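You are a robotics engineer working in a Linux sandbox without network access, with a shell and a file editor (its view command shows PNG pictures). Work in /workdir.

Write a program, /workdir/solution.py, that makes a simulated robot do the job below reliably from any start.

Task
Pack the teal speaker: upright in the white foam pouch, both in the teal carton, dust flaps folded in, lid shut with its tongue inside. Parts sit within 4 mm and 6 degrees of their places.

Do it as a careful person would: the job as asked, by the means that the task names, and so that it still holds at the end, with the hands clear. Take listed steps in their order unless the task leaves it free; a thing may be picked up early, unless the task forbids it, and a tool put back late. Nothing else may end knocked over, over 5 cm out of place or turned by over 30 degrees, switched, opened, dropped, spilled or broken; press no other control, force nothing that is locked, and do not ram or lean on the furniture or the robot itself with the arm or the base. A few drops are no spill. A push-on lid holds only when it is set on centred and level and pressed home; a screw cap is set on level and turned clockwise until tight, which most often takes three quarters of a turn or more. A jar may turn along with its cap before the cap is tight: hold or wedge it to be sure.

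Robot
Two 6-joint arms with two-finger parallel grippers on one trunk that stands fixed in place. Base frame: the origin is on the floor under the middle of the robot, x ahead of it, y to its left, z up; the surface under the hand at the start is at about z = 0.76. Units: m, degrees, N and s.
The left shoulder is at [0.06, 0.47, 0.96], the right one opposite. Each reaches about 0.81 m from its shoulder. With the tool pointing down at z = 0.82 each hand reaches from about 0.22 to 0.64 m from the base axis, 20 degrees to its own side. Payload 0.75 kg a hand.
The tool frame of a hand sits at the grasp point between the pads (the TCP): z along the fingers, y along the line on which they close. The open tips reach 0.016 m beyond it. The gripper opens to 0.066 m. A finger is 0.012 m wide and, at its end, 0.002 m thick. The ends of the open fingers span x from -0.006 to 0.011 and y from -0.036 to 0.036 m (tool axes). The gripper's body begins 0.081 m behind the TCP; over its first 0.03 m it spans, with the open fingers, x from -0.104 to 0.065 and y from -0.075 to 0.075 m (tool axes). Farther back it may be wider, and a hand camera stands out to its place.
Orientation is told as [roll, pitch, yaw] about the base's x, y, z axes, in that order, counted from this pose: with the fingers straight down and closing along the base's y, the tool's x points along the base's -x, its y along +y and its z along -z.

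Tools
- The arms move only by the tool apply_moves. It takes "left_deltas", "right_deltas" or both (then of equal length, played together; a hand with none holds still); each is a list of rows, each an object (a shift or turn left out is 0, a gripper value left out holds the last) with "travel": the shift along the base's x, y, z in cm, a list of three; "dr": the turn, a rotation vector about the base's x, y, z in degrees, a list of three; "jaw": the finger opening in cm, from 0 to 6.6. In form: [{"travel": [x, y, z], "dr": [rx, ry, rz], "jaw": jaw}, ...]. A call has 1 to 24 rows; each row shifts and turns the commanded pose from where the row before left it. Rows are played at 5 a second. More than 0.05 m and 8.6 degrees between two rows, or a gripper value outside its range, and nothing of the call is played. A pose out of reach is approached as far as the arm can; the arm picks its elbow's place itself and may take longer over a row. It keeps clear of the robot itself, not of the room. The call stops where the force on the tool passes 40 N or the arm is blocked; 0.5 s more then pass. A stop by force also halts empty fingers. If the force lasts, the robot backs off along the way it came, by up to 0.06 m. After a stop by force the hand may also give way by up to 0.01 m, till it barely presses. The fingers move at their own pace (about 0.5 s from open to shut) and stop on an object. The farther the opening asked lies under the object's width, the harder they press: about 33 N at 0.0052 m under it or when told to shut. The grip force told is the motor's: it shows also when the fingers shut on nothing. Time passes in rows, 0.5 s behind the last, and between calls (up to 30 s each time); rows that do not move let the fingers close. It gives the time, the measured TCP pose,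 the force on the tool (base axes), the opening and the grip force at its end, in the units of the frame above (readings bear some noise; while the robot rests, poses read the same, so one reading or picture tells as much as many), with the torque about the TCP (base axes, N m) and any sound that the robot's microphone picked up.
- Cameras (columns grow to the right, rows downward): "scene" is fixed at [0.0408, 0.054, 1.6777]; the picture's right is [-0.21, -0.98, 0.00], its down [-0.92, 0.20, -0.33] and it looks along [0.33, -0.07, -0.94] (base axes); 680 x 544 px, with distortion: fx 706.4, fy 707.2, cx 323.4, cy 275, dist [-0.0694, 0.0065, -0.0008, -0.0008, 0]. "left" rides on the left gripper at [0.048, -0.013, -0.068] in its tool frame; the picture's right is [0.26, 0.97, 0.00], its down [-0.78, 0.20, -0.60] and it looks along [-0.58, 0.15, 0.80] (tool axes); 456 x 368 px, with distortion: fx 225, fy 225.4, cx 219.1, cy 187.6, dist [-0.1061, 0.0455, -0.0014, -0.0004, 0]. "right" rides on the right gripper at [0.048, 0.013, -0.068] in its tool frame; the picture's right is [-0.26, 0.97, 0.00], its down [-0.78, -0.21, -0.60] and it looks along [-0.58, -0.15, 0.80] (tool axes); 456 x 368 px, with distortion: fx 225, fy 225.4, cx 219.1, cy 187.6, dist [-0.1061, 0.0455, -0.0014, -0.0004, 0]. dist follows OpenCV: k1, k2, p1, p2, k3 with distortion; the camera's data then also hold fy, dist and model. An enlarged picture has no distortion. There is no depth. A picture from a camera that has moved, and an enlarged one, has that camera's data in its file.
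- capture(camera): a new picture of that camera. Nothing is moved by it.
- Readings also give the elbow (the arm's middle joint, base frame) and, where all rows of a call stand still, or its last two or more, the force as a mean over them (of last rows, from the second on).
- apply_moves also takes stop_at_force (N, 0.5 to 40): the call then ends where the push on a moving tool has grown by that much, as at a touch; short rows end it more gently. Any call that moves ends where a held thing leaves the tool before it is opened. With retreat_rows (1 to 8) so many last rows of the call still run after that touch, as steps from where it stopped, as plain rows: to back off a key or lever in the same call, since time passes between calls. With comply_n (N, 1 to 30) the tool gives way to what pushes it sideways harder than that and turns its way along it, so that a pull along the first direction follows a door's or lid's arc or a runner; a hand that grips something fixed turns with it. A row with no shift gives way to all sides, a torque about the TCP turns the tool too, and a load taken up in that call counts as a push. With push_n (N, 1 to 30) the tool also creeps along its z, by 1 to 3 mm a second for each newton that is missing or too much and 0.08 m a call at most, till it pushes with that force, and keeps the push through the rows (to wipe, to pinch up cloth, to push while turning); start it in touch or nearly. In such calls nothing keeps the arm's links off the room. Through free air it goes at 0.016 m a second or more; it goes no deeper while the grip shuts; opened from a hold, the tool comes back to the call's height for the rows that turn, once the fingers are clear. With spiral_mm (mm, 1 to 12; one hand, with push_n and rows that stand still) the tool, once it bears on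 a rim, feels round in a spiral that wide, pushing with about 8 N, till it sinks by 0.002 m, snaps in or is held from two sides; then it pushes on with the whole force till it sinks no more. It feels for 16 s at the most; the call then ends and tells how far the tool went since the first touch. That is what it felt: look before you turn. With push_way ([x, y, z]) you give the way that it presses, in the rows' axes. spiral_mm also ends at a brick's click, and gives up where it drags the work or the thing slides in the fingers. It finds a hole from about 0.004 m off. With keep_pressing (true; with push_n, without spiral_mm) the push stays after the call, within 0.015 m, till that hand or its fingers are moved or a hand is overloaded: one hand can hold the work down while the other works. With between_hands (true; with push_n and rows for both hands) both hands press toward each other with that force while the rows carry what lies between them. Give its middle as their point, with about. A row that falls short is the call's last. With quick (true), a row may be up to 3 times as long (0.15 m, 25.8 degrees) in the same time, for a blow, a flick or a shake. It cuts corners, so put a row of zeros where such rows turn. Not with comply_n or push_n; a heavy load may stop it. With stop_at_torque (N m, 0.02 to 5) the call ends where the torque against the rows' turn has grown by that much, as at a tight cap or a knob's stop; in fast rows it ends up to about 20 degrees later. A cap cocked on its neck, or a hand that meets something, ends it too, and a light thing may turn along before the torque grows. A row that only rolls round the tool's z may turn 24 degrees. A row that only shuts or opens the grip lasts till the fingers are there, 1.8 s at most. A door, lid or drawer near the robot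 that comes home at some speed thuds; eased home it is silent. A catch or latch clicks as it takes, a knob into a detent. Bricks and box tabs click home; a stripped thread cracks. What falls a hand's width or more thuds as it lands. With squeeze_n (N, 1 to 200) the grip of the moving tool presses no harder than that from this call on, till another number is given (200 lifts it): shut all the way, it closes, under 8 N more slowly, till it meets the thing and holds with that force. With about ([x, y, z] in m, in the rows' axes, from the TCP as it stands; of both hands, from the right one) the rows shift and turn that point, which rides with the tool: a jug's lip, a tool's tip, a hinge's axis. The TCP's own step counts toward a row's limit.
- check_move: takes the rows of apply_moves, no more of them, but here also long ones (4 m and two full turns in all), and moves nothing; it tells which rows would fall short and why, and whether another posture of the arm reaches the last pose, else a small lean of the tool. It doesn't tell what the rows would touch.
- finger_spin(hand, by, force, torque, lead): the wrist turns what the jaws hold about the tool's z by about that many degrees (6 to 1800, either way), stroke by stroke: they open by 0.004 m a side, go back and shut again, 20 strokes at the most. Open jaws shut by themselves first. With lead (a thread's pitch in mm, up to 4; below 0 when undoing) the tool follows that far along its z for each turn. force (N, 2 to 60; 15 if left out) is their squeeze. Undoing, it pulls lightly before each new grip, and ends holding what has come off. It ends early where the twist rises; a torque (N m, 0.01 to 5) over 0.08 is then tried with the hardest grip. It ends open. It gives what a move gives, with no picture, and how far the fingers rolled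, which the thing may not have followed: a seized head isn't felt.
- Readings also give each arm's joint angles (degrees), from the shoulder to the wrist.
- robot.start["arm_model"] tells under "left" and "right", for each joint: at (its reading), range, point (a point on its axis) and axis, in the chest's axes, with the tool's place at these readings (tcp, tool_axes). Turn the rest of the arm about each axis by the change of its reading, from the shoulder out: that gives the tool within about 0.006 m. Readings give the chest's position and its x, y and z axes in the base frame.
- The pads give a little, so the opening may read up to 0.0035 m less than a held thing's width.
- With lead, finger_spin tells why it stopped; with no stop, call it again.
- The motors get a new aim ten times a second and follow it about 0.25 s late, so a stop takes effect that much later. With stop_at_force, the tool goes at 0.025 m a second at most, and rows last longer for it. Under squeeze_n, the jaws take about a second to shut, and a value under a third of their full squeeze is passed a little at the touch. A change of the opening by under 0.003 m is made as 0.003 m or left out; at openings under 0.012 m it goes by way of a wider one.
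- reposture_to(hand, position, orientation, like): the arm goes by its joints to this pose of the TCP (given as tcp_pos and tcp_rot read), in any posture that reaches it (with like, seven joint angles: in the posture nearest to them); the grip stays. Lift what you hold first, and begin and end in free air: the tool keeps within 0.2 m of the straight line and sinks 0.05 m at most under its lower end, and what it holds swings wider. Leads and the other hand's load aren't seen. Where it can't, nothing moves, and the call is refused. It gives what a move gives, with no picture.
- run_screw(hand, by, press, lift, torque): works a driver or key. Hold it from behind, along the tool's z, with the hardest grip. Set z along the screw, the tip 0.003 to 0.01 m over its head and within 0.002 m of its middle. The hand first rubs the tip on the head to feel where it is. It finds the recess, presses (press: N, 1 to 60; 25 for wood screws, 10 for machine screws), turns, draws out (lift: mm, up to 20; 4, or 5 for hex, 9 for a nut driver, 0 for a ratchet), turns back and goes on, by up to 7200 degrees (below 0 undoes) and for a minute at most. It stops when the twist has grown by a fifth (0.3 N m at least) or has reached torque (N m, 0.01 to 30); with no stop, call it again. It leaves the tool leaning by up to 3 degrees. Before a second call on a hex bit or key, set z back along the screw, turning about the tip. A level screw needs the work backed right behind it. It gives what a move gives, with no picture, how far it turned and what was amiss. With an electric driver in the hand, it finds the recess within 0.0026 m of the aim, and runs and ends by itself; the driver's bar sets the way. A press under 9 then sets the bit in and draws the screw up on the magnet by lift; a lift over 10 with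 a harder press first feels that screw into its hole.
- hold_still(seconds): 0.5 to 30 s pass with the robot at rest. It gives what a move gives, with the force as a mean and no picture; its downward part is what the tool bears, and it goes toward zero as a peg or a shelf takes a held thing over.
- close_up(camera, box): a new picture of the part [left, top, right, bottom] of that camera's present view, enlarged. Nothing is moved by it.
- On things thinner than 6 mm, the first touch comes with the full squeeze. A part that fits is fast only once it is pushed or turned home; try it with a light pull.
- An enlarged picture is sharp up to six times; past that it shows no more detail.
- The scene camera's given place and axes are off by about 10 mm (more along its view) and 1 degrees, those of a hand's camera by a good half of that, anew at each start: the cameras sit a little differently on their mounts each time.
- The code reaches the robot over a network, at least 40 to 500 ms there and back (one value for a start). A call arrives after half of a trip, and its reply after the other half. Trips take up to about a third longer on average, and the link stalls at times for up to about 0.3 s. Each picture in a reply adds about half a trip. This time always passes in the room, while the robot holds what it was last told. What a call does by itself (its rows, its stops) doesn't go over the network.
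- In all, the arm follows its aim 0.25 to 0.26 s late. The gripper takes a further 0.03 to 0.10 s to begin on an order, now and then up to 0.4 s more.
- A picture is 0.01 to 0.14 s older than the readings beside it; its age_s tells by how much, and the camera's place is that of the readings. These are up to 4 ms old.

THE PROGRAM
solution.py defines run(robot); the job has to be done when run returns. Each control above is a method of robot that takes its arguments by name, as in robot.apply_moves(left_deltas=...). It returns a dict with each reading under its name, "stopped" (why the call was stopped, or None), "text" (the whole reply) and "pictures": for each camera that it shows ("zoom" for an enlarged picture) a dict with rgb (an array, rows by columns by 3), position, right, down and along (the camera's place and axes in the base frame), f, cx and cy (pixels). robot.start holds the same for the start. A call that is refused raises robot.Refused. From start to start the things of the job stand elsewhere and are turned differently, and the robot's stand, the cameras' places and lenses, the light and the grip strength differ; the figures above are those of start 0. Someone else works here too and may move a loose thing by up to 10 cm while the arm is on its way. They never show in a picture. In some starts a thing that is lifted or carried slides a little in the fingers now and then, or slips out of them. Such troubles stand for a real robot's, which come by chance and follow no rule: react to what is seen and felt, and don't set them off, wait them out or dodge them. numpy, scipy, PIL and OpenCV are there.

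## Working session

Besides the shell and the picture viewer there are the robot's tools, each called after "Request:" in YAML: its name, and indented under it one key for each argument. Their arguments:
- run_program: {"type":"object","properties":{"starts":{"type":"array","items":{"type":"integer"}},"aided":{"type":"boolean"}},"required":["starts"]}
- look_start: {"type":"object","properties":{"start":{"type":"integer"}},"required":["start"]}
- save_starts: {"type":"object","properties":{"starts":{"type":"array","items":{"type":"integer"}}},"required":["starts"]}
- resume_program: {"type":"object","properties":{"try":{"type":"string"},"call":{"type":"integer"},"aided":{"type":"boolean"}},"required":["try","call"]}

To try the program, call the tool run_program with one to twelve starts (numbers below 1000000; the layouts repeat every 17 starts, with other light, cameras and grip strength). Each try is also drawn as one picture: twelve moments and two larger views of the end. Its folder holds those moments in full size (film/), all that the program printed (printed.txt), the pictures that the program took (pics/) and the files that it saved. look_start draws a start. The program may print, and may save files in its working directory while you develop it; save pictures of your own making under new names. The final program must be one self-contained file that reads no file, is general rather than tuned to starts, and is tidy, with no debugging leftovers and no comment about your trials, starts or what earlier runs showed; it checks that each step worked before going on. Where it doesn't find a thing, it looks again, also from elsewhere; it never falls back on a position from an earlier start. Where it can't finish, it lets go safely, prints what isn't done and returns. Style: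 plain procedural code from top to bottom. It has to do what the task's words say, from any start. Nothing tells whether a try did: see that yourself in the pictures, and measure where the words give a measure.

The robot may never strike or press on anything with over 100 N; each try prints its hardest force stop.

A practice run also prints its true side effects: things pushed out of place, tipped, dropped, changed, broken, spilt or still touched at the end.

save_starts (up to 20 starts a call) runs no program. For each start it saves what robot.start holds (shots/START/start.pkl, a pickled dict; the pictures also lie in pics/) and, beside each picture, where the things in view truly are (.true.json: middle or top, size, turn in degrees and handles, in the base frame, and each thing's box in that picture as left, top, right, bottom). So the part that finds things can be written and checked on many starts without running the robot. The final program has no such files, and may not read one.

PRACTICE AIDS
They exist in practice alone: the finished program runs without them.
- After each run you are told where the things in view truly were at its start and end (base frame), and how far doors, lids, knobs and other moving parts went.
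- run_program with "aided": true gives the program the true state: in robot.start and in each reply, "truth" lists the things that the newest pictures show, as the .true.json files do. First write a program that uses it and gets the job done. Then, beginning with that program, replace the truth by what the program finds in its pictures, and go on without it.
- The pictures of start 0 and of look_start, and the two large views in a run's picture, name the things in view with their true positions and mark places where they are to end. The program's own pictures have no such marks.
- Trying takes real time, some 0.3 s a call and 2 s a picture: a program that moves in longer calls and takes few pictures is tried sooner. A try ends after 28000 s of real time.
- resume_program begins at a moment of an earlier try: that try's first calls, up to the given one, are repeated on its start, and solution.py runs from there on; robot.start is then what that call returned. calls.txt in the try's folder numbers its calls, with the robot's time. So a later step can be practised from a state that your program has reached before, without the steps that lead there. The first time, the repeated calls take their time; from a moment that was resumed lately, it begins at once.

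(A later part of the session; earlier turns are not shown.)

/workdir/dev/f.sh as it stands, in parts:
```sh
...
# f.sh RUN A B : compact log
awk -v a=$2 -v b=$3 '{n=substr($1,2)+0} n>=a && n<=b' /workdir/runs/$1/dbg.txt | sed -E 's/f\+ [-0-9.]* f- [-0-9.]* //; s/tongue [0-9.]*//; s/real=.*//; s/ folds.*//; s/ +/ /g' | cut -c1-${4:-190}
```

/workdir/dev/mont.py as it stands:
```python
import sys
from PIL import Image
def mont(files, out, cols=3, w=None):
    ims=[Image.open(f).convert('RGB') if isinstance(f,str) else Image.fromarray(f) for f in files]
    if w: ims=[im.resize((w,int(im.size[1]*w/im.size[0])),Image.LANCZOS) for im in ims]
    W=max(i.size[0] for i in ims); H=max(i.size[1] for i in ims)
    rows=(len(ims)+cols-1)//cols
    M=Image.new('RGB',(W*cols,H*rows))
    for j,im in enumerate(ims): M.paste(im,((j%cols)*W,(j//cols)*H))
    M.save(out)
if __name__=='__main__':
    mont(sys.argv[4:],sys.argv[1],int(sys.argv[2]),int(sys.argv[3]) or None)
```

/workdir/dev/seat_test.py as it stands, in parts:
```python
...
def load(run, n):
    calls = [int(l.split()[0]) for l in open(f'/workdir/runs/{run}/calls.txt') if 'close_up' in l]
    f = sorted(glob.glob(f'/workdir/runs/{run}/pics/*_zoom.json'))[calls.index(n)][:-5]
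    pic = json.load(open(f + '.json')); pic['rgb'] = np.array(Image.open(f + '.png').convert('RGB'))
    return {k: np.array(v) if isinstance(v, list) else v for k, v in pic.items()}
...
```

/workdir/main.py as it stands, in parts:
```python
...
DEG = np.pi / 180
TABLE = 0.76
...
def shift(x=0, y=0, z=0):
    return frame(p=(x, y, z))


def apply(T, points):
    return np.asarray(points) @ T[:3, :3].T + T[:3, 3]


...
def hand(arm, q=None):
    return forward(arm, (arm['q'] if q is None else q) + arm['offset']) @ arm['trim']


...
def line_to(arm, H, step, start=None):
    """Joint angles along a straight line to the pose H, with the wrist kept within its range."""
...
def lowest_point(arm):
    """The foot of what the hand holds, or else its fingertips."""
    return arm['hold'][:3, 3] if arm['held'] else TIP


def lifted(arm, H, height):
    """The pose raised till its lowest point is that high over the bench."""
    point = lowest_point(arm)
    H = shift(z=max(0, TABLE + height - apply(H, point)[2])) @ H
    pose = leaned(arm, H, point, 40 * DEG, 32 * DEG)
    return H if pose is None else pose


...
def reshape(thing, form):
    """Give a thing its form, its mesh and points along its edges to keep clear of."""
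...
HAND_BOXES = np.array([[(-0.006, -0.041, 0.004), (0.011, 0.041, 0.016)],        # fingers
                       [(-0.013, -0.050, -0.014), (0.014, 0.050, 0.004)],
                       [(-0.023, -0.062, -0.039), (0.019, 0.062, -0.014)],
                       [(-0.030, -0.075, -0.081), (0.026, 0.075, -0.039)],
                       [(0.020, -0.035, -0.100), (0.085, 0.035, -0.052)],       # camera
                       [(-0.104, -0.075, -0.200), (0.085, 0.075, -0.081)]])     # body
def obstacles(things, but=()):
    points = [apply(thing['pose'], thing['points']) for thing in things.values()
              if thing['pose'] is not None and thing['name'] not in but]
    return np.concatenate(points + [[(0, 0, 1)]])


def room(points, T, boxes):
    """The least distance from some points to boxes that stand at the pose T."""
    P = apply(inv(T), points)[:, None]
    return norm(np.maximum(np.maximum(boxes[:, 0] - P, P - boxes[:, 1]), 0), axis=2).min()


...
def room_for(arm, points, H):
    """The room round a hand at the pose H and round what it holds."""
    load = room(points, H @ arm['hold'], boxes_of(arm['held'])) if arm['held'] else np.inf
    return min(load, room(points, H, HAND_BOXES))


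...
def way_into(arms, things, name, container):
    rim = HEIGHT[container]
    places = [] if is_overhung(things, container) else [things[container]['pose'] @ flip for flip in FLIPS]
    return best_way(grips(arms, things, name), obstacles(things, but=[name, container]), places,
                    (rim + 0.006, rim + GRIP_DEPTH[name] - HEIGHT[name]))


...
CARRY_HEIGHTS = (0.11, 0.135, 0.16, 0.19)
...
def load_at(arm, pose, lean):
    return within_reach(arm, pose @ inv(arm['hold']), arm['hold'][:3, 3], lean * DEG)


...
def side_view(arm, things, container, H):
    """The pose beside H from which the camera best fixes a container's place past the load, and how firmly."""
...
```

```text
truly, at the end (base frame, m): teal carton middle [0.348, 0.127, 0.819], turned 4.0 degrees; teal speaker middle [0.35, 0.125, 0.816], turned 4.0 degrees; check scale tare button middle [0.274, -0.585, 0.779], slid to -0.0 (shut 0.0, open 0.002); check scale middle [0.36, -0.53, 0.769], turned -90.0 degrees; power key middle [0.567, -0.334, 0.846], slid to -0.0 (shut 0.0, open 0.002); tongue of the teal carton middle [0.346, 0.159, 0.872], turned to 89.2 degrees (shut 90.0, open 0.0); volume knob middle [0.565, -0.307, 0.85], turned to 60.0 degrees (shut 0.0, open 120.0); portable speaker middle [0.565, -0.332, 0.802], turned -87.0 degrees; teal carton lid middle [0.348, 0.126, 0.879], turned to 1.4 degrees (shut 0.0, open 90.0); right teal dust flap middle [0.31, 0.123, 0.877], turned to 0.8 degrees (shut 0.0, open 90.0); left teal dust flap middle [0.387, 0.128, 0.877], turned to 0.8 degrees (shut 0.0, open 90.0); scrap of tape middle [0.583, 0.323, 0.76], turned -48.0 degrees; power key middle [0.562, -0.214, 0.846], slid to -0.0 (shut 0.0, open 0.002)
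truly, parts that move: left teal dust flap turns from 0 (shut) to 90 (open) degrees: 132 at the start, -0 to 132.1 on the way, 0.8 at the end; teal carton lid turns from 0 (shut) to 90 (open) degrees: 140.1 at the start, -0 to 144.4 on the way, 1.4 at the end; tongue of the teal carton turns from 90 (shut) to 0 (open) degrees: 100 at the start, 16.1 to 110 on the way, 89.2 at the end; right teal dust flap turns from 0 (shut) to 90 (open) degrees: 132 at the start, -0 to 132.1 on the way, 0.8 at the end; right dust flap turns from 0 (shut) to 90 (open) degrees: 90 at the start, 90 to 90 on the way, 90 at the end; volume knob turns from 0 (shut) to 120 (open) degrees: 60 at the start, 60 to 60 on the way, 60 at the end; tuck flap turns from 90 (shut) to 0 (open) degrees: 12 at the start, 12 to 12 on the way, 12 at the end; left dust flap turns from 0 (shut) to 90 (open) degrees: 90 at the start, 90 to 90 on the way, 90 at the end
The pouch was last seen 1.8 mm from its place.
The speaker was last seen 1.9 mm from its place.
The speaker is packed and the carton is shut.

start 54: the program ran to its end; ended at 357 s after 180 calls; force stops 0; side effects: none; picture: runs/060_start54/film.png
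truly, at the start (base frame, m): teal carton middle [0.371, 0.135, 0.819], turned 3.0 degrees; white foam pouch middle [0.44, -0.2, 0.805], turned 123.0 degrees; teal speaker middle [0.32, -0.077, 0.808], turned 30.0 degrees; tongue of the teal carton middle [0.375, 0.056, 0.926], turned to 100.0 degrees (shut 90.0, open 0.0); right teal dust flap middle [0.304, 0.13, 0.889], turned to 132.0 degrees (shut 0.0, open 90.0); teal carton lid middle [0.374, 0.076, 0.899], turned to 140.1 degrees (shut 0.0, open 90.0); left teal dust flap middle [0.438, 0.136, 0.889], turned to 132.0 degrees (shut 0.0, open 90.0); volume knob middle [0.565, -0.207, 0.85], turned to 60.0 degrees (shut 0.0, open 120.0); power key middle [0.562, -0.114, 0.846], slid to -0.0 (shut 0.0, open 0.002); volume knob middle [0.554, 0.033, 0.85], turned to 60.0 degrees (shut 0.0, open 120.0); volume knob middle [0.563, -0.087, 0.85], turned to 60.0 degrees (shut 0.0, open 120.0); power key middle [0.567, -0.234, 0.846], slid to -0.0 (shut 0.0, open 0.002); power key middle [0.557, 0.006, 0.846], slid to -0.0 (shut 0.0, open 0.002); carrying strap middle [0.555, -0.156, 0.809], turned to -0.0 degrees (shut 0.0, open 180.0); left dust flap middle [0.623, 0.106, 0.894], turned to 90.0 degrees (shut 0.0, open 90.0); portable speaker middle [0.56, -0.112, 0.802], turned -96.0 degrees
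truly, at the end (base frame, m): teal carton middle [0.371, 0.137, 0.819], turned 2.0 degrees; white foam pouch middle [0.371, 0.137, 0.809], turned -177.0 degrees; teal speaker middle [0.371, 0.137, 0.816], turned -177.0 degrees; check scale tare button middle [0.274, -0.485, 0.779], slid to -0.0 (shut 0.0, open 0.002); check scale middle [0.36, -0.43, 0.769], turned -90.0 degrees; tongue of the teal carton middle [0.37, 0.169, 0.87], turned to 87.8 degrees (shut 90.0, open 0.0); right teal dust flap middle [0.333, 0.133, 0.877], turned to 0.6 degrees (shut 0.0, open 90.0); teal carton lid middle [0.371, 0.135, 0.878], turned to 0.0 degrees (shut 0.0, open 90.0); scrap of tape middle [0.583, 0.423, 0.76], turned -48.0 degrees; left teal dust flap middle [0.41, 0.136, 0.877], turned to 0.6 degrees (shut 0.0, open 90.0); power key middle [0.567, -0.234, 0.846], slid to -0.0 (shut 0.0, open 0.002)
truly, parts that move: tongue of the teal carton turns from 90 (shut) to 0 (open) degrees: 100 at the start, 16.8 to 108.1 on the way, 87.8 at the end; right teal dust flap turns from 0 (shut) to 90 (open) degrees: 132 at the start, -0 to 132 on the way, 0.6 at the end; teal carton lid turns from 0 (shut) to 90 (open) degrees: 140.1 at the start, -0 to 143.4 on the way, 0 at the end; left teal dust flap turns from 0 (shut) to 90 (open) degrees: 132 at the start, -0 to 132 on the way, 0.6 at the end; volume knob turns from 0 (shut) to 120 (open) degrees: 60 at the start, 60 to 60 on the way, 60 at the end; power key slides from 0 (shut) to 2 (open) mm: -0 at the start, -0 to -0 on the way, -0 at the end; volume knob turns from 0 (shut) to 120 (open) degrees: 60 at the start, 60 to 60 on the way, 60 at the end; volume knob turns from 0 (shut) to 120 (open) degrees: 60 at the start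, 60 to 60 on the way, 60 at the end
The pouch was last seen 0.2 mm from its place.
The speaker was last seen 0.3 mm from its place.
The speaker is packed and the carton is shut.

start 55: the program ran to its end; ended at 530 s after 240 calls; force stops 0; side effects: none; picture: runs/060_start55/film.png
truly, at the start (base frame, m): teal carton middle [0.448, 0.146, 0.819], turned 41.0 degrees; white foam pouch middle [0.443, -0.04, 0.805], turned 119.0 degrees; teal speaker middle [0.398, -0.178, 0.808], turned 163.0 degrees; right teal dust flap middle [0.398, 0.1, 0.889], turned to 132.0 degrees (shut 0.0, open 90.0); teal carton lid middle [0.487, 0.102, 0.899], turned to 140.1 degrees (shut 0.0, open 90.0); tongue of the teal carton middle [0.5, 0.087, 0.926], turned to 100.0 degrees (shut 90.0, open 0.0); left teal dust flap middle [0.499, 0.189, 0.889], turned to 132.0 degrees (shut 0.0, open 90.0); check scale tare button middle [0.374, -0.485, 0.779], slid to -0.0 (shut 0.0, open 0.002); volume knob middle [0.654, 0.033, 0.85], turned to 60.0 degrees (shut 0.0, open 120.0); check scale middle [0.46, -0.43, 0.769], turned -90.0 degrees; power key middle [0.657, 0.006, 0.846], slid to -0.0 (shut 0.0, open 0.002); right dust flap middle [0.721, 0.218, 0.894], turned to 90.0 degrees (shut 0.0, open 90.0); left dust flap middle [0.723, 0.106, 0.894], turned to 90.0 degrees (shut 0.0, open 90.0); portable speaker middle [0.655, 0.008, 0.802], turned -86.0 degrees; tuck flap middle [0.753, 0.162, 0.952], turned to 12.0 degrees (shut 90.0, open 0.0); carrying strap middle [0.658, -0.036, 0.809], turned to -0.0 degrees (shut 0.0, open 180.0)
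truly, at the end (base frame, m): teal carton middle [0.41, 0.143, 0.819], turned 6.0 degrees; white foam pouch middle [0.412, 0.144, 0.809], turned 6.0 degrees; check scale tare button middle [0.374, -0.485, 0.779], slid to -0.0 (shut 0.0, open 0.002); check scale middle [0.46, -0.43, 0.769], turned -90.0 degrees; tongue of the teal carton middle [0.407, 0.175, 0.87], turned to 87.8 degrees (shut 90.0, open 0.0); right teal dust flap middle [0.372, 0.138, 0.877], turned to 0.6 degrees (shut 0.0, open 90.0); teal carton lid middle [0.41, 0.142, 0.878], turned to 0.0 degrees (shut 0.0, open 90.0); left teal dust flap middle [0.448, 0.145, 0.877], turned to 0.6 degrees (shut 0.0, open 90.0)
truly, parts that move: right teal dust flap turns from 0 (shut) to 90 (open) degrees: 132 at the start, -0 to 132.1 on the way, 0.6 at the end; teal carton lid turns from 0 (shut) to 90 (open) degrees: 140.1 at the start, -0 to 148 on the way, 0 at the end; tongue of the teal carton turns from 90 (shut) to 0 (open) degrees: 100 at the start, 14 to 110 on the way, 87.8 at the end; left teal dust flap turns from 0 (shut) to 90 (open) degrees: 132 at the start, -0 to 132.1 on the way, 0.6 at the end; check scale tare button slides from 0 (shut) to 2 (open) mm: -0 at the start, -0 to -0 on the way, -0 at the end; volume knob turns from 0 (shut) to 120 (open) degrees: 60 at the start, 60 to 60 on the way, 60 at the end; power key slides from 0 (shut) to 2 (open) mm: -0 at the start, -0 to -0 on the way, -0 at the end; right dust flap turns from 0 (shut) to 90 (open) degrees: 90 at the start, 90 to 90 on the way, 90 at the end
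Going on from a new look: the carton is not where it was seen before
The pouch was last seen 2.0 mm from its place.
The speaker was last seen 0.5 mm from its place.
The speaker is packed and the carton is shut.

start 56: the program ran to its end; ended at 408 s after 197 calls; force stops 0; side effects: none; picture: runs/060_start56/film.png
truly, at the start (base frame, m): teal carton middle [0.398, 0.143, 0.819], turned 32.0 degrees; white foam pouch middle [0.481, -0.149, 0.805], turned -92.0 degrees; teal speaker middle [0.348, -0.042, 0.808], turned 95.0 degrees; right teal dust flap middle [0.342, 0.106, 0.889], turned to 132.0 degrees (shut 0.0, open 90.0); tongue of the teal carton middle [0.44, 0.076, 0.926], turned to 100.0 degrees (shut 90.0, open 0.0); teal carton lid middle [0.429, 0.093, 0.899], turned to 140.1 degrees (shut 0.0, open 90.0); left teal dust flap middle [0.456, 0.177, 0.889], turned to 132.0 degrees (shut 0.0, open 90.0); volume knob middle [0.604, 0.083, 0.85], turned to 60.0 degrees (shut 0.0, open 120.0); power key middle [0.607, 0.056, 0.846], slid to -0.0 (shut 0.0, open 0.002); check scale middle [0.41, -0.38, 0.769], turned -90.0 degrees
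truly, at the end (base frame, m): teal carton middle [0.359, 0.138, 0.819], turned 5.0 degrees; teal speaker middle [0.358, 0.138, 0.816], turned 5.0 degrees; check scale tare button middle [0.324, -0.435, 0.779], slid to -0.0 (shut 0.0, open 0.002); check scale middle [0.41, -0.38, 0.769], turned -90.0 degrees; tongue of the teal carton middle [0.356, 0.17, 0.87], turned to 87.8 degrees (shut 90.0, open 0.0); teal carton lid middle [0.359, 0.137, 0.878], turned to 0.0 degrees (shut 0.0, open 90.0); right teal dust flap middle [0.321, 0.133, 0.877], turned to 0.6 degrees (shut 0.0, open 90.0); left teal dust flap middle [0.398, 0.14, 0.877], turned to 0.6 degrees (shut 0.0, open 90.0); scrap of tape middle [0.633, 0.473, 0.76], turned -48.0 degrees
truly, parts that move: right teal dust flap turns from 0 (shut) to 90 (open) degrees: 132 at the start, -0 to 132.1 on the way, 0.6 at the end; tongue of the teal carton turns from 90 (shut) to 0 (open) degrees: 100 at the start, 16.8 to 110 on the way, 87.8 at the end; teal carton lid turns from 0 (shut) to 90 (open) degrees: 140.1 at the start, -0 to 144.1 on the way, 0 at the end; left teal dust flap turns from 0 (shut) to 90 (open) degrees: 132 at the start, -0 to 132 on the way, 0.6 at the end; volume knob turns from 0 (shut) to 120 (open) degrees: 60 at the start, 60 to 60 on the way, 60 at the end; power key slides from 0 (shut) to 2 (open) mm: -0 at the start, -0 to -0 on the way, -0 at the end; check scale tare button slides from 0 (shut) to 2 (open) mm: -0 at the start, -0 to -0 on the way, -0 at the end; volume knob turns from 0 (shut) to 120 (open) degrees: 60 at the start, 60 to 60 on the way, 60 at the end
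The pouch was last seen 1.4 mm from its place.
The speaker was last seen 1.7 mm from its place.
The speaker is packed and the carton is shut.

start 57: the program ran to its end; ended at 441 s after 214 calls; force stops 0; side effects: none; picture: runs/060_start57/film.png
truly, at the start (base frame, m): teal carton middle [0.413, 0.133, 0.819], turned 36.0 degrees; white foam pouch middle [0.498, -0.176, 0.805], turned 42.0 degrees; teal speaker middle [0.349, -0.092, 0.808], turned -30.0 degrees; left teal dust flap middle [0.468, 0.171, 0.889], turned to 132.0 degrees (shut 0.0, open 90.0); right teal dust flap middle [0.359, 0.092, 0.889], turned to 132.0 degrees (shut 0.0, open 90.0); teal carton lid middle [0.448, 0.085, 0.899], turned to 140.1 degrees (shut 0.0, open 90.0); tongue of the teal carton middle [0.459, 0.069, 0.926], turned to 100.0 degrees (shut 90.0, open 0.0); right dust flap middle [0.671, 0.168, 0.894], turned to 90.0 degrees (shut 0.0, open 90.0); tuck flap middle [0.703, 0.112, 0.952], turned to 12.0 degrees (shut 90.0, open 0.0); left dust flap middle [0.673, 0.056, 0.894], turned to 90.0 degrees (shut 0.0, open 90.0); volume knob middle [0.604, -0.017, 0.85], turned to 60.0 degrees (shut 0.0, open 120.0); carton lid middle [0.705, 0.112, 0.911], turned to 90.0 degrees (shut 0.0, open 90.0); speaker carton middle [0.671, 0.112, 0.819], turned 91.0 degrees; power key middle [0.607, -0.044, 0.846], slid to -0.0 (shut 0.0, open 0.002); volume knob middle [0.613, -0.137, 0.85], turned to 60.0 degrees (shut 0.0, open 120.0); power key middle [0.612, -0.164, 0.846], slid to -0.0 (shut 0.0, open 0.002)
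truly, at the end (base frame, m): teal carton middle [0.362, 0.14, 0.819], turned 8.0 degrees; teal speaker middle [0.359, 0.139, 0.816], turned -171.0 degrees; check scale tare button middle [0.324, -0.535, 0.779], slid to -0.0 (shut 0.0, open 0.002); check scale middle [0.41, -0.48, 0.769], turned -90.0 degrees; tongue of the teal carton middle [0.357, 0.173, 0.87], turned to 87.8 degrees (shut 90.0, open 0.0); teal carton lid middle [0.362, 0.139, 0.878], turned to 0.0 degrees (shut 0.0, open 90.0); left teal dust flap middle [0.4, 0.144, 0.877], turned to 0.6 degrees (shut 0.0, open 90.0); right teal dust flap middle [0.324, 0.133, 0.877], turned to 0.6 degrees (shut 0.0, open 90.0); power key middle [0.617, -0.284, 0.846], slid to -0.0 (shut 0.0, open 0.002); carrying strap middle [0.617, -0.326, 0.809], turned to -0.0 degrees (shut 0.0, open 180.0); volume knob middle [0.615, -0.257, 0.85], turned to 60.0 degrees (shut 0.0, open 120.0)
truly, parts that move: left teal dust flap turns from 0 (shut) to 90 (open) degrees: 132 at the start, -0 to 132 on the way, 0.6 at the end; right teal dust flap turns from 0 (shut) to 90 (open) degrees: 132 at the start, -0 to 132.1 on the way, 0.6 at the end; teal carton lid turns from 0 (shut) to 90 (open) degrees: 140.1 at the start, -0 to 152.6 on the way, 0 at the end; tongue of the teal carton turns from 90 (shut) to 0 (open) degrees: 100 at the start, 17.3 to 100.1 on the way, 87.8 at the end; right dust flap turns from 0 (shut) to 90 (open) degrees: 90 at the start, 90 to 90 on the way, 90 at the end; tuck flap turns from 90 (shut) to 0 (open) degrees: 12 at the start, 12 to 12 on the way, 12 at the end; left dust flap turns from 0 (shut) to 90 (open) degrees: 90 at the start, 90 to 90 on the way, 90 at the end; volume knob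 turns from 0 (shut) to 120 (open) degrees: 60 at the start, 60 to 60 on the way, 60 at the end
The pouch was last seen 1.9 mm from its place.
The speaker was last seen 1.4 mm from its place.
The speaker is packed and the carton is shut.

start 58: the program ran to its end; ended at 472 s after 219 calls; force stops 0; side effects: none; picture: runs/060_start58/film.png
truly, at the start (base frame, m): teal carton middle [0.346, 0.106, 0.819], turned -17.0 degrees; white foam pouch middle [0.45, -0.015, 0.805], turned 85.0 degrees; teal speaker middle [0.278, -0.084, 0.808], turned 126.0 degrees; tongue of the teal carton middle [0.322, 0.031, 0.926], turned to 100.0 degrees (shut 90.0, open 0.0); teal carton lid middle [0.328, 0.05, 0.899], turned to 140.1 degrees (shut 0.0, open 90.0); right teal dust flap middle [0.281, 0.125, 0.889], turned to 132.0 degrees (shut 0.0, open 90.0); left teal dust flap middle [0.41, 0.084, 0.889], turned to 132.0 degrees (shut 0.0, open 90.0); volume knob middle [0.563, -0.137, 0.85], turned to 60.0 degrees (shut 0.0, open 120.0); power key middle [0.557, -0.044, 0.846], slid to -0.0 (shut 0.0, open 0.002); volume knob middle [0.554, -0.017, 0.85], turned to 60.0 degrees (shut 0.0, open 120.0); power key middle [0.562, -0.164, 0.846], slid to -0.0 (shut 0.0, open 0.002); carrying strap middle [0.558, -0.086, 0.809], turned to -0.0 degrees (shut 0.0, open 180.0); portable speaker middle [0.555, -0.041, 0.802], turned -86.0 degrees; portable speaker middle [0.56, -0.161, 0.802], turned -96.0 degrees; carrying strap middle [0.555, -0.206, 0.809], turned to -0.0 degrees (shut 0.0, open 180.0); volume knob middle [0.565, -0.257, 0.85], turned to 60.0 degrees (shut 0.0, open 120.0)
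truly, at the end (base frame, m): teal carton middle [0.348, 0.136, 0.819], turned 4.0 degrees; white foam pouch middle [0.35, 0.136, 0.809], turned -175.0 degrees; teal speaker middle [0.35, 0.137, 0.816], turned -175.0 degrees; check scale tare button middle [0.274, -0.535, 0.779], slid to -0.0 (shut 0.0, open 0.002); check scale middle [0.36, -0.48, 0.769], turned -90.0 degrees; tongue of the teal carton middle [0.345, 0.169, 0.87], turned to 87.8 degrees (shut 90.0, open 0.0); power key middle [0.567, -0.284, 0.846], slid to -0.0 (shut 0.0, open 0.002); teal carton lid middle [0.348, 0.135, 0.878], turned to 0.0 degrees (shut 0.0, open 90.0); right teal dust flap middle [0.309, 0.132, 0.877], turned to 0.6 degrees (shut 0.0, open 90.0); left teal dust flap middle [0.386, 0.137, 0.877], turned to 0.6 degrees (shut 0.0, open 90.0); volume knob middle [0.565, -0.257, 0.85], turned to 60.0 degrees (shut 0.0, open 120.0); portable speaker middle [0.565, -0.281, 0.802], turned -87.0 degrees; scrap of tape middle [0.583, 0.373, 0.76], turned -48.0 degrees
truly, parts that move: tongue of the teal carton turns from 90 (shut) to 0 (open) degrees: 100 at the start, 15.4 to 101.8 on the way, 87.8 at the end; teal carton lid turns from 0 (shut) to 90 (open) degrees: 140.1 at the start, -0 to 144.7 on the way, 0 at the end; right teal dust flap turns from 0 (shut) to 90 (open) degrees: 132 at the start, -0 to 132.1 on the way, 0.6 at the end; left teal dust flap turns from 0 (shut) to 90 (open) degrees: 132 at the start, -0 to 132 on the way, 0.6 at the end; volume knob turns from 0 (shut) to 120 (open) degrees: 60 at the start, 60 to 60 on the way, 60 at the end; power key slides from 0 (shut) to 2 (open) mm: -0 at the start, -0 to -0 on the way, -0 at the end; volume knob turns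 from 0 (shut) to 120 (open) degrees: 60 at the start, 60 to 60 on the way, 60 at the end; carrying strap turns from 0 (shut) to 180 (open) degrees: -0 at the start, -0 to -0 on the way, -0 at the end
The pouch was last seen 1.8 mm from its place.
The speaker was last seen 0.8 mm from its place.
The speaker is packed and the carton is shut.

start 59: the program ran to its end; ended at 389 s after 187 calls; force stops 0; side effects: none; picture: runs/060_start59/film.png
truly, at the start (base frame, m): teal carton middle [0.42, 0.173, 0.819], turned -47.0 degrees; white foam pouch middle [0.443, -0.155, 0.805], turned -137.0 degrees; teal speaker middle [0.395, -0.016, 0.808], turned -81.0 degrees; tongue of the teal carton middle [0.362, 0.119, 0.926], turned to 100.0 degrees (shut 90.0, open 0.0); teal carton lid middle [0.376, 0.132, 0.899], turned to 140.1 degrees (shut 0.0, open 90.0); right teal dust flap middle [0.373, 0.221, 0.889], turned to 132.0 degrees (shut 0.0, open 90.0); left teal dust flap middle [0.464, 0.122, 0.889], turned to 132.0 degrees (shut 0.0, open 90.0); volume knob middle [0.554, 0.033, 0.85], turned to 60.0 degrees (shut 0.0, open 120.0); power key middle [0.557, 0.006, 0.846], slid to -0.0 (shut 0.0, open 0.002); left dust flap middle [0.623, 0.106, 0.894], turned to 90.0 degrees (shut 0.0, open 90.0); right dust flap middle [0.621, 0.218, 0.894], turned to 90.0 degrees (shut 0.0, open 90.0); tuck flap middle [0.653, 0.162, 0.952], turned to 12.0 degrees (shut 90.0, open 0.0); volume knob middle [0.563, -0.087, 0.85], turned to 60.0 degrees (shut 0.0, open 120.0); power key middle [0.562, -0.114, 0.846], slid to -0.0 (shut 0.0, open 0.002); carton lid middle [0.655, 0.162, 0.911], turned to 90.0 degrees (shut 0.0, open 90.0); portable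 speaker middle [0.555, 0.008, 0.802], turned -86.0 degrees
truly, at the end (base frame, m): teal carton middle [0.354, 0.139, 0.819], turned 5.0 degrees; white foam pouch middle [0.354, 0.142, 0.809], turned 5.0 degrees; teal speaker middle [0.356, 0.143, 0.816], turned 5.0 degrees; check scale tare button middle [0.274, -0.485, 0.779], slid to -0.0 (shut 0.0, open 0.002); check scale middle [0.36, -0.43, 0.769], turned -90.0 degrees; tongue of the teal carton middle [0.351, 0.171, 0.87], turned to 87.9 degrees (shut 90.0, open 0.0); teal carton lid middle [0.354, 0.138, 0.878], turned to 0.1 degrees (shut 0.0, open 90.0); right teal dust flap middle [0.316, 0.134, 0.877], turned to 0.6 degrees (shut 0.0, open 90.0); left teal dust flap middle [0.393, 0.141, 0.877], turned to 0.6 degrees (shut 0.0, open 90.0); scrap of tape middle [0.583, 0.423, 0.76], turned -48.0 degrees; power key middle [0.567, -0.234, 0.846], slid to -0.0 (shut 0.0, open 0.002); volume knob middle [0.565, -0.207, 0.85], turned to 60.0 degrees (shut 0.0, open 120.0)
truly, parts that move: tongue of the teal carton turns from 90 (shut) to 0 (open) degrees: 100 at the start, 15.7 to 108.9 on the way, 87.9 at the end; teal carton lid turns from 0 (shut) to 90 (open) degrees: 140.1 at the start, -0 to 144.2 on the way, 0.1 at the end; right teal dust flap turns from 0 (shut) to 90 (open) degrees: 132 at the start, -0 to 132.1 on the way, 0.6 at the end; left teal dust flap turns from 0 (shut) to 90 (open) degrees: 132 at the start, -0 to 132 on the way, 0.6 at the end; volume knob turns from 0 (shut) to 120 (open) degrees: 60 at the start, 60 to 60 on the way, 60 at the end; power key slides from 0 (shut) to 2 (open) mm: -0 at the start, -0 to -0 on the way, -0 at the end; left dust flap turns from 0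 (shut) to 90 (open) degrees: 90 at the start, 90 to 90 on the way, 90 at the end; right dust flap turns from 0 (shut) to 90 (open) degrees: 90 at the start, 90 to 90 on the way, 90 at the end
The pouch was last seen 0.6 mm from its place.
The speaker was last seen 1.8 mm from its place.
The speaker is packed and the carton is shut.

start 60: the program ran to its end; ended at 414 s after 216 calls; force stops 0; side effects: none; picture: runs/060_start60/film.png
truly, at the start (base frame, m): teal carton middle [0.438, 0.075, 0.819], turned 129.0 degrees; white foam pouch middle [0.405, -0.138, 0.805], turned 91.0 degrees; teal speaker middle [0.296, -0.077, 0.808], turned -166.0 degrees; right teal dust flap middle [0.482, 0.024, 0.889], turned to 132.0 degrees (shut 0.0, open 90.0); volume knob middle [0.563, -0.137, 0.85], turned to 60.0 degrees (shut 0.0, open 120.0); power key middle [0.562, -0.164, 0.846], slid to -0.0 (shut 0.0, open 0.002); power key middle [0.557, -0.044, 0.846], slid to -0.0 (shut 0.0, open 0.002); left teal dust flap middle [0.398, 0.129, 0.889], turned to 132.0 degrees (shut 0.0, open 90.0); volume knob middle [0.554, -0.017, 0.85], turned to 60.0 degrees (shut 0.0, open 120.0); volume knob middle [0.565, -0.257, 0.85], turned to 60.0 degrees (shut 0.0, open 120.0); carrying strap middle [0.558, -0.086, 0.809], turned to -0.0 degrees (shut 0.0, open 180.0); carrying strap middle [0.555, -0.206, 0.809], turned to -0.0 degrees (shut 0.0, open 180.0); portable speaker middle [0.56, -0.162, 0.802], turned -96.0 degrees; teal carton lid middle [0.485, 0.112, 0.899], turned to 140.1 degrees (shut 0.0, open 90.0); portable speaker middle [0.555, -0.042, 0.802], turned -86.0 degrees; power key middle [0.567, -0.284, 0.846], slid to -0.0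 (shut 0.0, open 0.002)
truly, at the end (base frame, m): teal carton middle [0.332, 0.129, 0.819], turned 4.0 degrees; check scale tare button middle [0.274, -0.535, 0.779], slid to -0.0 (shut 0.0, open 0.002); check scale middle [0.36, -0.48, 0.769], turned -90.0 degrees; tongue of the teal carton middle [0.329, 0.162, 0.87], turned to 87.8 degrees (shut 90.0, open 0.0); power key middle [0.567, -0.284, 0.846], slid to -0.0 (shut 0.0, open 0.002); teal carton lid middle [0.332, 0.128, 0.878], turned to 0.0 degrees (shut 0.0, open 90.0); volume knob middle [0.565, -0.257, 0.85], turned to 60.0 degrees (shut 0.0, open 120.0); portable speaker middle [0.565, -0.282, 0.802], turned -87.0 degrees; scrap of tape middle [0.583, 0.373, 0.76], turned -48.0 degrees
truly, parts that move: right teal dust flap turns from 0 (shut) to 90 (open) degrees: 132 at the start, -0 to 132.1 on the way, 0.6 at the end; volume knob turns from 0 (shut) to 120 (open) degrees: 60 at the start, 60 to 60 on the way, 60 at the end; power key slides from 0 (shut) to 2 (open) mm: -0 at the start, -0 to -0 on the way, -0 at the end; left teal dust flap turns from 0 (shut) to 90 (open) degrees: 132 at the start, -0 to 132 on the way, 0.6 at the end; volume knob turns from 0 (shut) to 120 (open) degrees: 60 at the start, 60 to 60 on the way, 60 at the end; volume knob turns from 0 (shut) to 120 (open) degrees: 60 at the start, 60 to 60 on the way, 60 at the end; carrying strap turns from 0 (shut) to 180 (open) degrees: -0 at the start, -0 to -0 on the way, -0 at the end; carrying strap turns from 0 (shut) to 180 (open) degrees: -0 at the start, -0 to -0 on the way, -0 at the end
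The pouch was last seen 0.2 mm from its place.
The speaker was last seen 0.7 mm from its place.
The speaker is packed and the carton is shut.

start 61: the program ran to its end; ended at 382 s after 191 calls; force stops 0; side effects: none; picture: runs/060_start61/film.png
truly, at the start (base frame, m): teal carton middle [0.384, 0.16, 0.819], turned 148.0 degrees; white foam pouch middle [0.464, -0.063, 0.805], turned -117.0 degrees; teal speaker middle [0.34, -0.131, 0.808], turned -51.0 degrees; left teal dust flap middle [0.328, 0.197, 0.889], turned to 132.0 degrees (shut 0.0, open 90.0); tongue of the teal carton middle [0.426, 0.228, 0.926], turned to 100.0 degrees (shut 90.0, open 0.0); teal carton lid middle [0.416, 0.211, 0.899], turned to 140.1 degrees (shut 0.0, open 90.0); right teal dust flap middle [0.442, 0.126, 0.889], turned to 132.0 degrees (shut 0.0, open 90.0); power key middle [0.612, -0.064, 0.846], slid to -0.0 (shut 0.0, open 0.002); volume knob middle [0.613, -0.037, 0.85], turned to 60.0 degrees (shut 0.0, open 120.0); volume knob middle [0.615, -0.157, 0.85], turned to 60.0 degrees (shut 0.0, open 120.0); power key middle [0.617, -0.184, 0.846], slid to -0.0 (shut 0.0, open 0.002); carrying strap middle [0.605, -0.106, 0.809], turned to -0.0 degrees (shut 0.0, open 180.0); portable speaker middle [0.61, -0.061, 0.802], turned -96.0 degrees; power key middle [0.607, 0.056, 0.846], slid to -0.0 (shut 0.0, open 0.002); volume knob middle [0.604, 0.083, 0.85], turned to 60.0 degrees (shut 0.0, open 120.0); carrying strap middle [0.608, 0.014, 0.809], turned to -0.0 degrees (shut 0.0, open 180.0)
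truly, at the end (base frame, m): teal carton middle [0.343, 0.133, 0.819], turned 5.0 degrees; teal speaker middle [0.343, 0.135, 0.816], turned 5.0 degrees; check scale tare button middle [0.324, -0.435, 0.779], slid to -0.0 (shut 0.0, open 0.002); check scale middle [0.41, -0.38, 0.769], turned -90.0 degrees; tongue of the teal carton middle [0.34, 0.165, 0.87], turned to 87.9 degrees (shut 90.0, open 0.0); teal carton lid middle [0.343, 0.132, 0.878], turned to 0.0 degrees (shut 0.0, open 90.0); right teal dust flap middle [0.304, 0.128, 0.877], turned to 0.6 degrees (shut 0.0, open 90.0); left teal dust flap middle [0.381, 0.134, 0.877], turned to 0.6 degrees (shut 0.0, open 90.0)
truly, parts that move: left teal dust flap turns from 0 (shut) to 90 (open) degrees: 132 at the start, -0 to 132 on the way, 0.6 at the end; tongue of the teal carton turns from 90 (shut) to 0 (open) degrees: 100 at the start, 17.5 to 110 on the way, 87.9 at the end; teal carton lid turns from 0 (shut) to 90 (open) degrees: 140.1 at the start, -0 to 143.2 on the way, 0 at the end; right teal dust flap turns from 0 (shut) to 90 (open) degrees: 132 at the start, -0 to 132.1 on the way, 0.6 at the end; power key slides from 0 (shut) to 2 (open) mm: -0 at the start, -0 to -0 on the way, -0 at the end; volume knob turns from 0 (shut) to 120 (open) degrees: 60 at the start, 60 to 60 on the way, 60 at the end; volume knob turns from 0 (shut) to 120 (open) degrees: 60 at the start, 60 to 60 on the way, 60 at the end; carrying strap turns from 0 (shut) to 180 (open) degrees: -0 at the start, -0 to -0 on the way, -0 at the end
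The pouch was last seen 0.3 mm from its place.
The speaker was last seen 1.1 mm from its place.
The speaker is packed and the carton is shut.
```

```bash
cd /workdir; for s in 50 51 52 53 54 55 56 57 58 59 60 61; do echo "--- $s $(grep -c CENTRE runs/060_start$s/dbg.txt) centre, $(grep -c 'CK tuck_tongue' runs/060_start$s/dbg.txt) tucks, $(grep -c 'CK ease_off' runs/060_start$s/dbg.txt) ease; $(grep 'CK shut_lid' runs/060_start$s/dbg.txt | sed -E 's/.*IN/IN/')"; grep -E 'FAIL|lower False|hold False|NONE' runs/060_start$s/dbg.txt | cut -c1-150; done; grep -E 'SHOWS carton|CENTRE' runs/060_start5[57]/dbg.txt | cut -c1-190; grep -B14 -A12 -m1 FAIL runs/060_start55/dbg.txt | cut -c1-250
```

```text
--- 50 0 centre, 1 tucks, 1 ease; IN [0. 0. 4. 0.] [ 0.9 -1.1  4.   0. ] t=403.0 real=1379
[70] look r pouch fit 48 q0.50 NONE
--- 51 0 centre, 1 tucks, 1 ease; IN [0.1 1.  4.  0. ] [ 0. -0.  4. -1.] t=367.5 real=1274
[36] look r pouch fit 34 q0.10 NONE
--- 52 0 centre, 1 tucks, 1 ease; IN [-1.   0.1  4.   0. ] [ 0.9 -1.1  4.   1. ] t=386.1 real=1259
--- 53 1 centre, 1 tucks, 1 ease; IN [-1.   0.1  4.   0. ] [ 0.9 -2.1  4.   0. ] t=470.7 real=1498
--- 54 0 centre, 1 tucks, 1 ease; IN [-0.  0.  4.  0.] [-0.  0.  4.  1.] t=337.9 real=1148
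--- 55 0 centre, 1 tucks, 1 ease; IN [-0.2 -2.   4.   0. ] [2.1 0.8 4.  0. ] t=509.1 real=1609
[113] FAIL look the carton is not where it was seen before fit 65 0.02
[113] FAIL carry the carton is not where it was seen before fit 65 0.02
--- 56 0 centre, 1 tucks, 1 ease; IN [ 2.  -0.2  4.   0. ] [ 1.  -0.1  4.   0. ] t=388.2 real=1277
[46] look r pouch fit 39 q0.47 NONE
--- 57 1 centre, 1 tucks, 1 ease; IN [ 1.  -0.2  4.   0. ] [-2.1 -0.7  4.   1. ] t=420.9 real=1368
[39] look r pouch fit 36 q0.27 NONE
--- 58 1 centre, 1 tucks, 1 ease; IN [-0.1 -1.   4.   0. ] [ 2.  -0.1  4.   1. ] t=449.1 real=1430
[42] look r pouch fit 36 q0.00 NONE
--- 59 0 centre, 1 tucks, 1 ease; IN [2.1 0.8 4.  0. ] [0.3 3.  4.  0. ] t=370.4 real=1296
--- 60 1 centre, 1 tucks, 1 ease; IN [-1.1 -1.9  4.  -1. ] [0.1 1.  4.  0. ] t=393.9 real=1329
[48] look r pouch fit 39 q0.53 NONE
--- 61 0 centre, 1 tucks, 1 ease; IN [0.1 1.  4.  0. ] [0.1 1.  4.  0. ] t=361.8 real=1261
runs/060_start55/dbg.txt:[168]   SHOWS carton True q [0.81 1.  ] seat [ 2.  -0.1  0.3 -0.4] true [0. 0. 4. 0.] [ 3.  -0.3  4.   0. ]
runs/060_start57/dbg.txt:[49] == CENTRE right slant 9.9 t=88.6 real=292
runs/060_start57/dbg.txt:[144]   SHOWS carton True q [1.   0.64] seat [-1.8 -0.7 -1.3 -0.5] true [1.1 0.8 4.  0. ] [-2.1 -0.7  4.   0. ]
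[97] CK carry car [407, 143, 819] 5.0 t0 f+ 132.0 f- 132.0 lid 140.8 pou [375, -63, 805] 180.0 t0 spe [376, -63, 812] 0.0 t0 tongue 100.0 t=188.9 real=594
[97] == move pouch left pitch 20 carton t=188.9 real=594
[99] look l carton fit 59 q0.97 change [0.2 0.2 0.1 0. ] tilt [0.3 0.4] vs truth [-14.2  -6.8   0. ] folds [131.2 132.  142.4  99.9] f+ 132.0 f- 132.0 lid 140.8 tongue 100.0
[102] look l pouch fit 60 q1.00 change [-0.7 -0.2  0.5 -0. ] tilt [ 0.1 -0.1] vs truth [-17.4  -6.6   0.4]
[104] look l pouch fit 61 q1.00 change [-0.   0.4 -0.5  0.1] tilt [ 0. -0.] vs truth [-17.4  -6.9  -0.1]
[105]   settle [ 0.6 -0.2  0.6] turn [-0.2  0.2 -0.2] elbow 47
[106]   lower True [-0.4  1.4 -0.4]
[107]   lower True [ 0.7 -0.3 -0. ]
[107]   settle [ 0.7 -0.3 -0. ] turn [-0.2  0.3 -0.4] elbow 47
[108]   jaw 0 {'squeeze_n': 25} 0.0568 23.0 pou [375, -61, 805] 180.0 t0 spe [375, -61, 812] 0.0 t0
[109] CK pick car [407, 143, 819] 5.0 t0 f+ 132.0 f- 132.0 lid 140.8 pou [373, -60, 811] -180.0 t2 spe [374, -60, 818] 0.0 t2 tongue 100.0 t=211.4 real=658
[109]   side view firmness 2.3
[112]   hold True fit 62 q0.74 gap 0.0561 change [ 2.1 -0.5 -8.3  0.7  0.8  0.3] tips [-2.7  0.2 77.8]
[113]   hold True fit 64 q1.00 gap 0.0561 change [-3.5  0.2 -0.9  1.4 -0.   0. ] tips [ 0.8 -0.  78.7]
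[113] FAIL look the carton is not where it was seen before fit 65 0.02
[113] FAIL carry the carton is not where it was seen before fit 65 0.02
[117] bench carton fit 73 q0.23 [411. 183. -15.] car [405, 176, 819] -15.0 t0
[120]   hold True fit 74 q1.00 gap 0.0561 change [-0.2  0.  -3.8 -0.   0.5  0.1] tips [ 1.  -0.  82.5]
[122]   jaw 0.066 {} 0.066 0.1 pou [398, -48, 805] -180.0 t0 spe [399, -48, 812] 0.0 t0
[125] look l pouch fit 75 q1.00 change [ 1.1 -1.1  0.5  0.1] tilt [ 0.1 -0.1] vs truth [-17.   -7.8   0.5]
[125]   SHOWS pouch True q [0.18 1.  ] seat [-1.  -0.2] true [-1.  0.  4.  0.] 
[125] CK stock car [405, 176, 819] -15.0 t0 f+ 132.0 f- 132.0 lid 144.1 pou [398, -48, 805] -180.0 t0 spe [399, -48, 812] 0.0 t0 tongue 110.0 t=254.0 real=819
[125] == move carton left pitch 0 [394. 135.   5.] t=254.0 real=819
[128] look l carton fit 78 q0.96 change [-15.6 -19.6   0.3  -0.9] tilt [ 0.9 -0.4] vs truth [-13.8  -7.5   0.3] folds [131.2 131.4 143.6  99.9] f+ 132.0 f- 132.0 lid 144.1 tongue 110.0
[130] look l carton fit 79 q0.94 change [ 0.4 -0.2 -0.4 -0. ] tilt [ 0. -0.] vs truth [-13.4  -7.8  -0.2] folds [132.6 132.  140.8 100. ] f+ 132.0 f- 132.0 lid 144.1 tongue 110.0
[131]   settle [ 0.7 -0.7 -1.5] turn [0.1 0.  0.3] elbow 93
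[132]   lower True [ 0.7 -0.5  0.1]
```

```bash
cd /workdir; python3 dev/mont.py /tmp/m.png 3 480 runs/060_start55/fit_059.jpg runs/060_start55/fit_060.jpg runs/060_start55/fit_061.jpg runs/060_start55/fit_062.jpg runs/060_start55/fit_063.jpg runs/060_start55/fit_065.jpg; sed -n '99,114p' runs/060_start55/calls.txt | tr '\n' ';'; cat > /tmp/a.py <<'EOF'
import sys, pickle; sys.path.insert(0, '/workdir')
from main import *
np.set_printoptions(precision=1, suppress=True, linewidth=200)
arms, things, bench, truth = pickle.load(open('/workdir/runs/060_start55/ck_109.pkl', 'rb'))
arm = arms[0]; pts = obstacles(things)
print(things['carton']['pose'][:3, 3] * 1000)
for l in open('/workdir/runs/060_start55/moves.txt'):
    v = l.split()
    if 98 <= int(v[0]) <= 112:
        x = np.array(v[6:], float).reshape(-1, 6) * DEG
        H = hand(arm, x[5]); print(v[:4], H[:3, 3] * 1000, 'z axis', H[:3, 2].round(2), 'room', round(room(pts, H, HAND_BOXES) * 1000), round(room_for(arm, pts, H) * 1000))
EOF
python3 /tmp/a.py
```

```text
99 191.3 s close_up;100 197.2 s apply_moves;101 200.4 s apply_moves;102 200.7 s close_up;103 203.1 s apply_moves;104 203.3 s close_up;105 205.2 s apply_moves;106 206.6 s apply_moves;107 208.2 s apply_moves;108 209.8 s apply_moves;109 211.4 s apply_moves;110 217.1 s apply_moves;111 221.1 s apply_moves;112 221.3 s close_up;113 221.9 s close_up;114 223.4 s apply_moves;[392.8 136.2 760. ]
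['98', 'l', '3', '0'] [ 352.2  141.9 1040.4] z axis [ 0. -0. -1.] room 105 40
['101', 'l', '20', '0'] [351.2 -50.7 988.3] z axis [ 0.1 -0.2 -1. ] room 72 72
['103', 'l', '6', '0'] [347.9 -70.4 884.6] z axis [ 0.4 -0.1 -0.9] room 39 39
['105', 'l', '4', '0'] [348.9 -69.2 870. ] z axis [ 0.4 -0.1 -0.9] room 37 37
['106', 'l', '3', '0'] [348.  -67.9 860.1] z axis [ 0.4 -0.  -0.9] room 36 36
['107', 'l', '4', '0'] [349.1 -69.5 843.4] z axis [ 0.4 -0.1 -0.9] room 37 37
['109', 'l', '4', '0'] [348.  -67.1 854. ] z axis [ 0.4 -0.  -0.9] room 36 36
['111', 'l', '40', '0'] [372.7 247.8 996.7] z axis [-0.4  0.  -0.9] room 109 60
```

View /tmp/m.png

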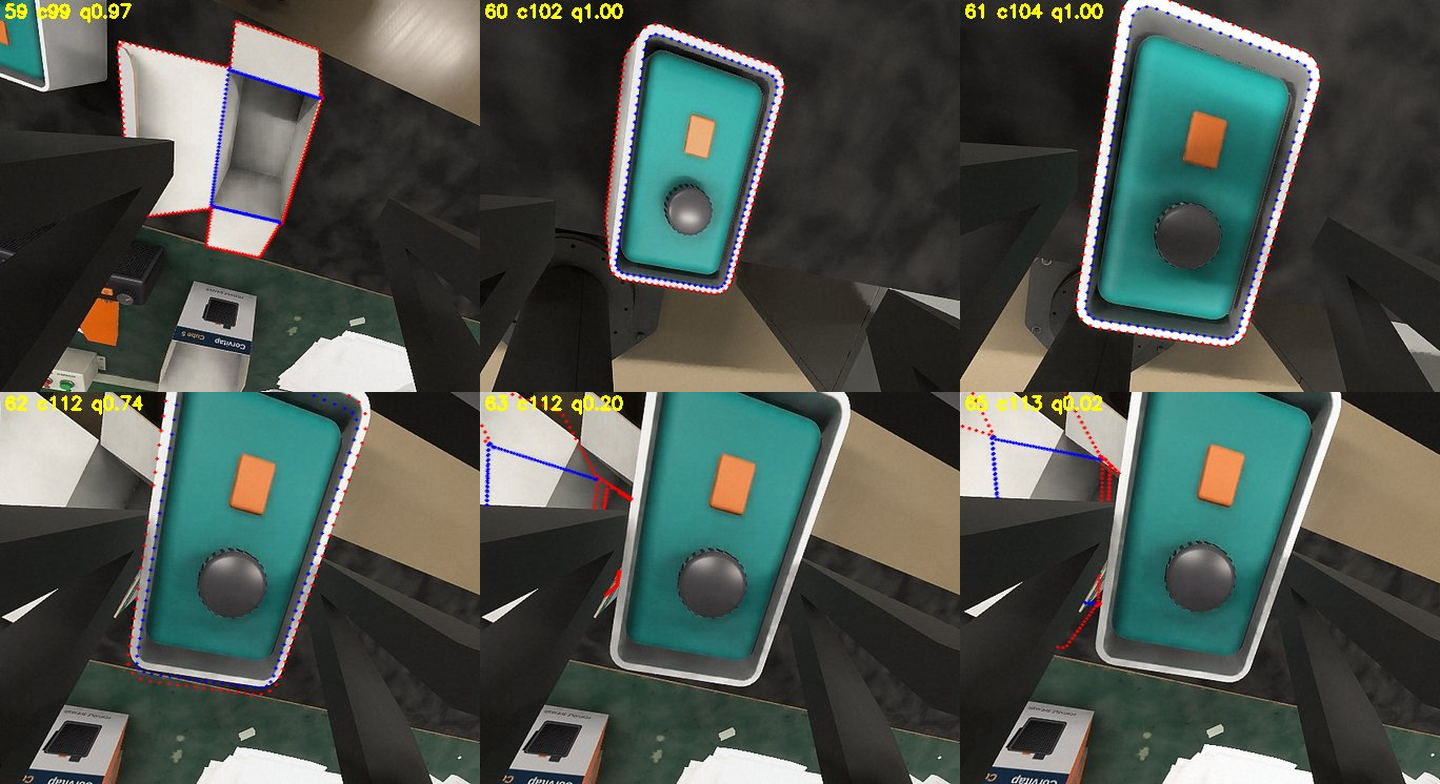

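```bash
cd /workdir; cat > /tmp/a.py <<'EOF'
import sys, pickle, glob, re; sys.path.insert(0, '/workdir')
from main import *
import main as m
np.set_printoptions(precision=1, suppress=True, linewidth=200)
arms, things, bench, truth = pickle.load(open('/workdir/runs/060_start55/ck_109.pkl', 'rb'))
arm = arms[0]; pts = obstacles(things); target = things['carton']
print('top of carton', (pts[:-1, 2].max() - TABLE) * 1000, 'foot now', (apply(hand(arm), lowest_point(arm))[2] - TABLE) * 1000)
place = way_into([arm], things, 'pouch', 'carton')[3]
H = side_view(arm, things, 'carton', load_at(arm, place @ shift(z=0.135), 15))[1]
for height in CARRY_HEIGHTS + (0.215,):
    via = [lifted(arm, hand(arm), height), lifted(arm, H, height)]
    r = [room_for(arm, pts, hand(arm, q)) * 1000 for q in line_to(arm, via[1], 0.015, via[0])]
    r2 = [room_for(arm, pts, shift(z=-0.014) @ hand(arm, q)) * 1000 for q in line_to(arm, via[1], 0.015, via[0])]
    print(height, round(min(r), 1), round(min(r2), 1), np.argmin(r), len(r))
# how far short are the first lifts with a load?
out = []
for f in sorted(glob.glob('/workdir/runs/060*/ck_*.pkl')):
    arms, things, bench, truth = pickle.load(open(f, 'rb'))
    for a in arms:
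        if a['held'] and a['held']['name'] != 'carton':
            out.append((round((apply(hand(a), lowest_point(a))[2] - TABLE) * 1000), round((truth[a['held']['name']]['centre'][2] - truth[a['held']['name']]['size'][2] / 2 - TABLE) * 1000)))
print(out)
EOF
python3 /tmp/a.py
```

```text
top of carton 169.5792273215021 foot now 10.930053552647534
0.11 0.0 0.0 9 42
0.135 0.0 0.0 9 42
0.16 0.0 0.0 10 42
0.19 5.1 0.0 11 42
0.215 27.6 14.1 11 42
[(13, 14), (17, 18), (12, 13), (12, 12), (17, 17), (10, 10), (11, 11), (17, 18), (13, 14), (12, 11), (10, 11), (15, 15), (15, 15), (18, 19), (16, 17), (12, 12), (11, 6), (12, 12), (17, 18), (13, 12), (17, 17), (13, 13), (14, 15), (12, 11), (17, 18), (15, 16), (15, 15), (12, 13), (17, 18), (12, 12), (17, 17), (12, 12), (14, 14), (16, 16), (12, 12), (14, 15), (16, 16), (15, 16), (11, 10), (18, 19), (13, 14)]
```

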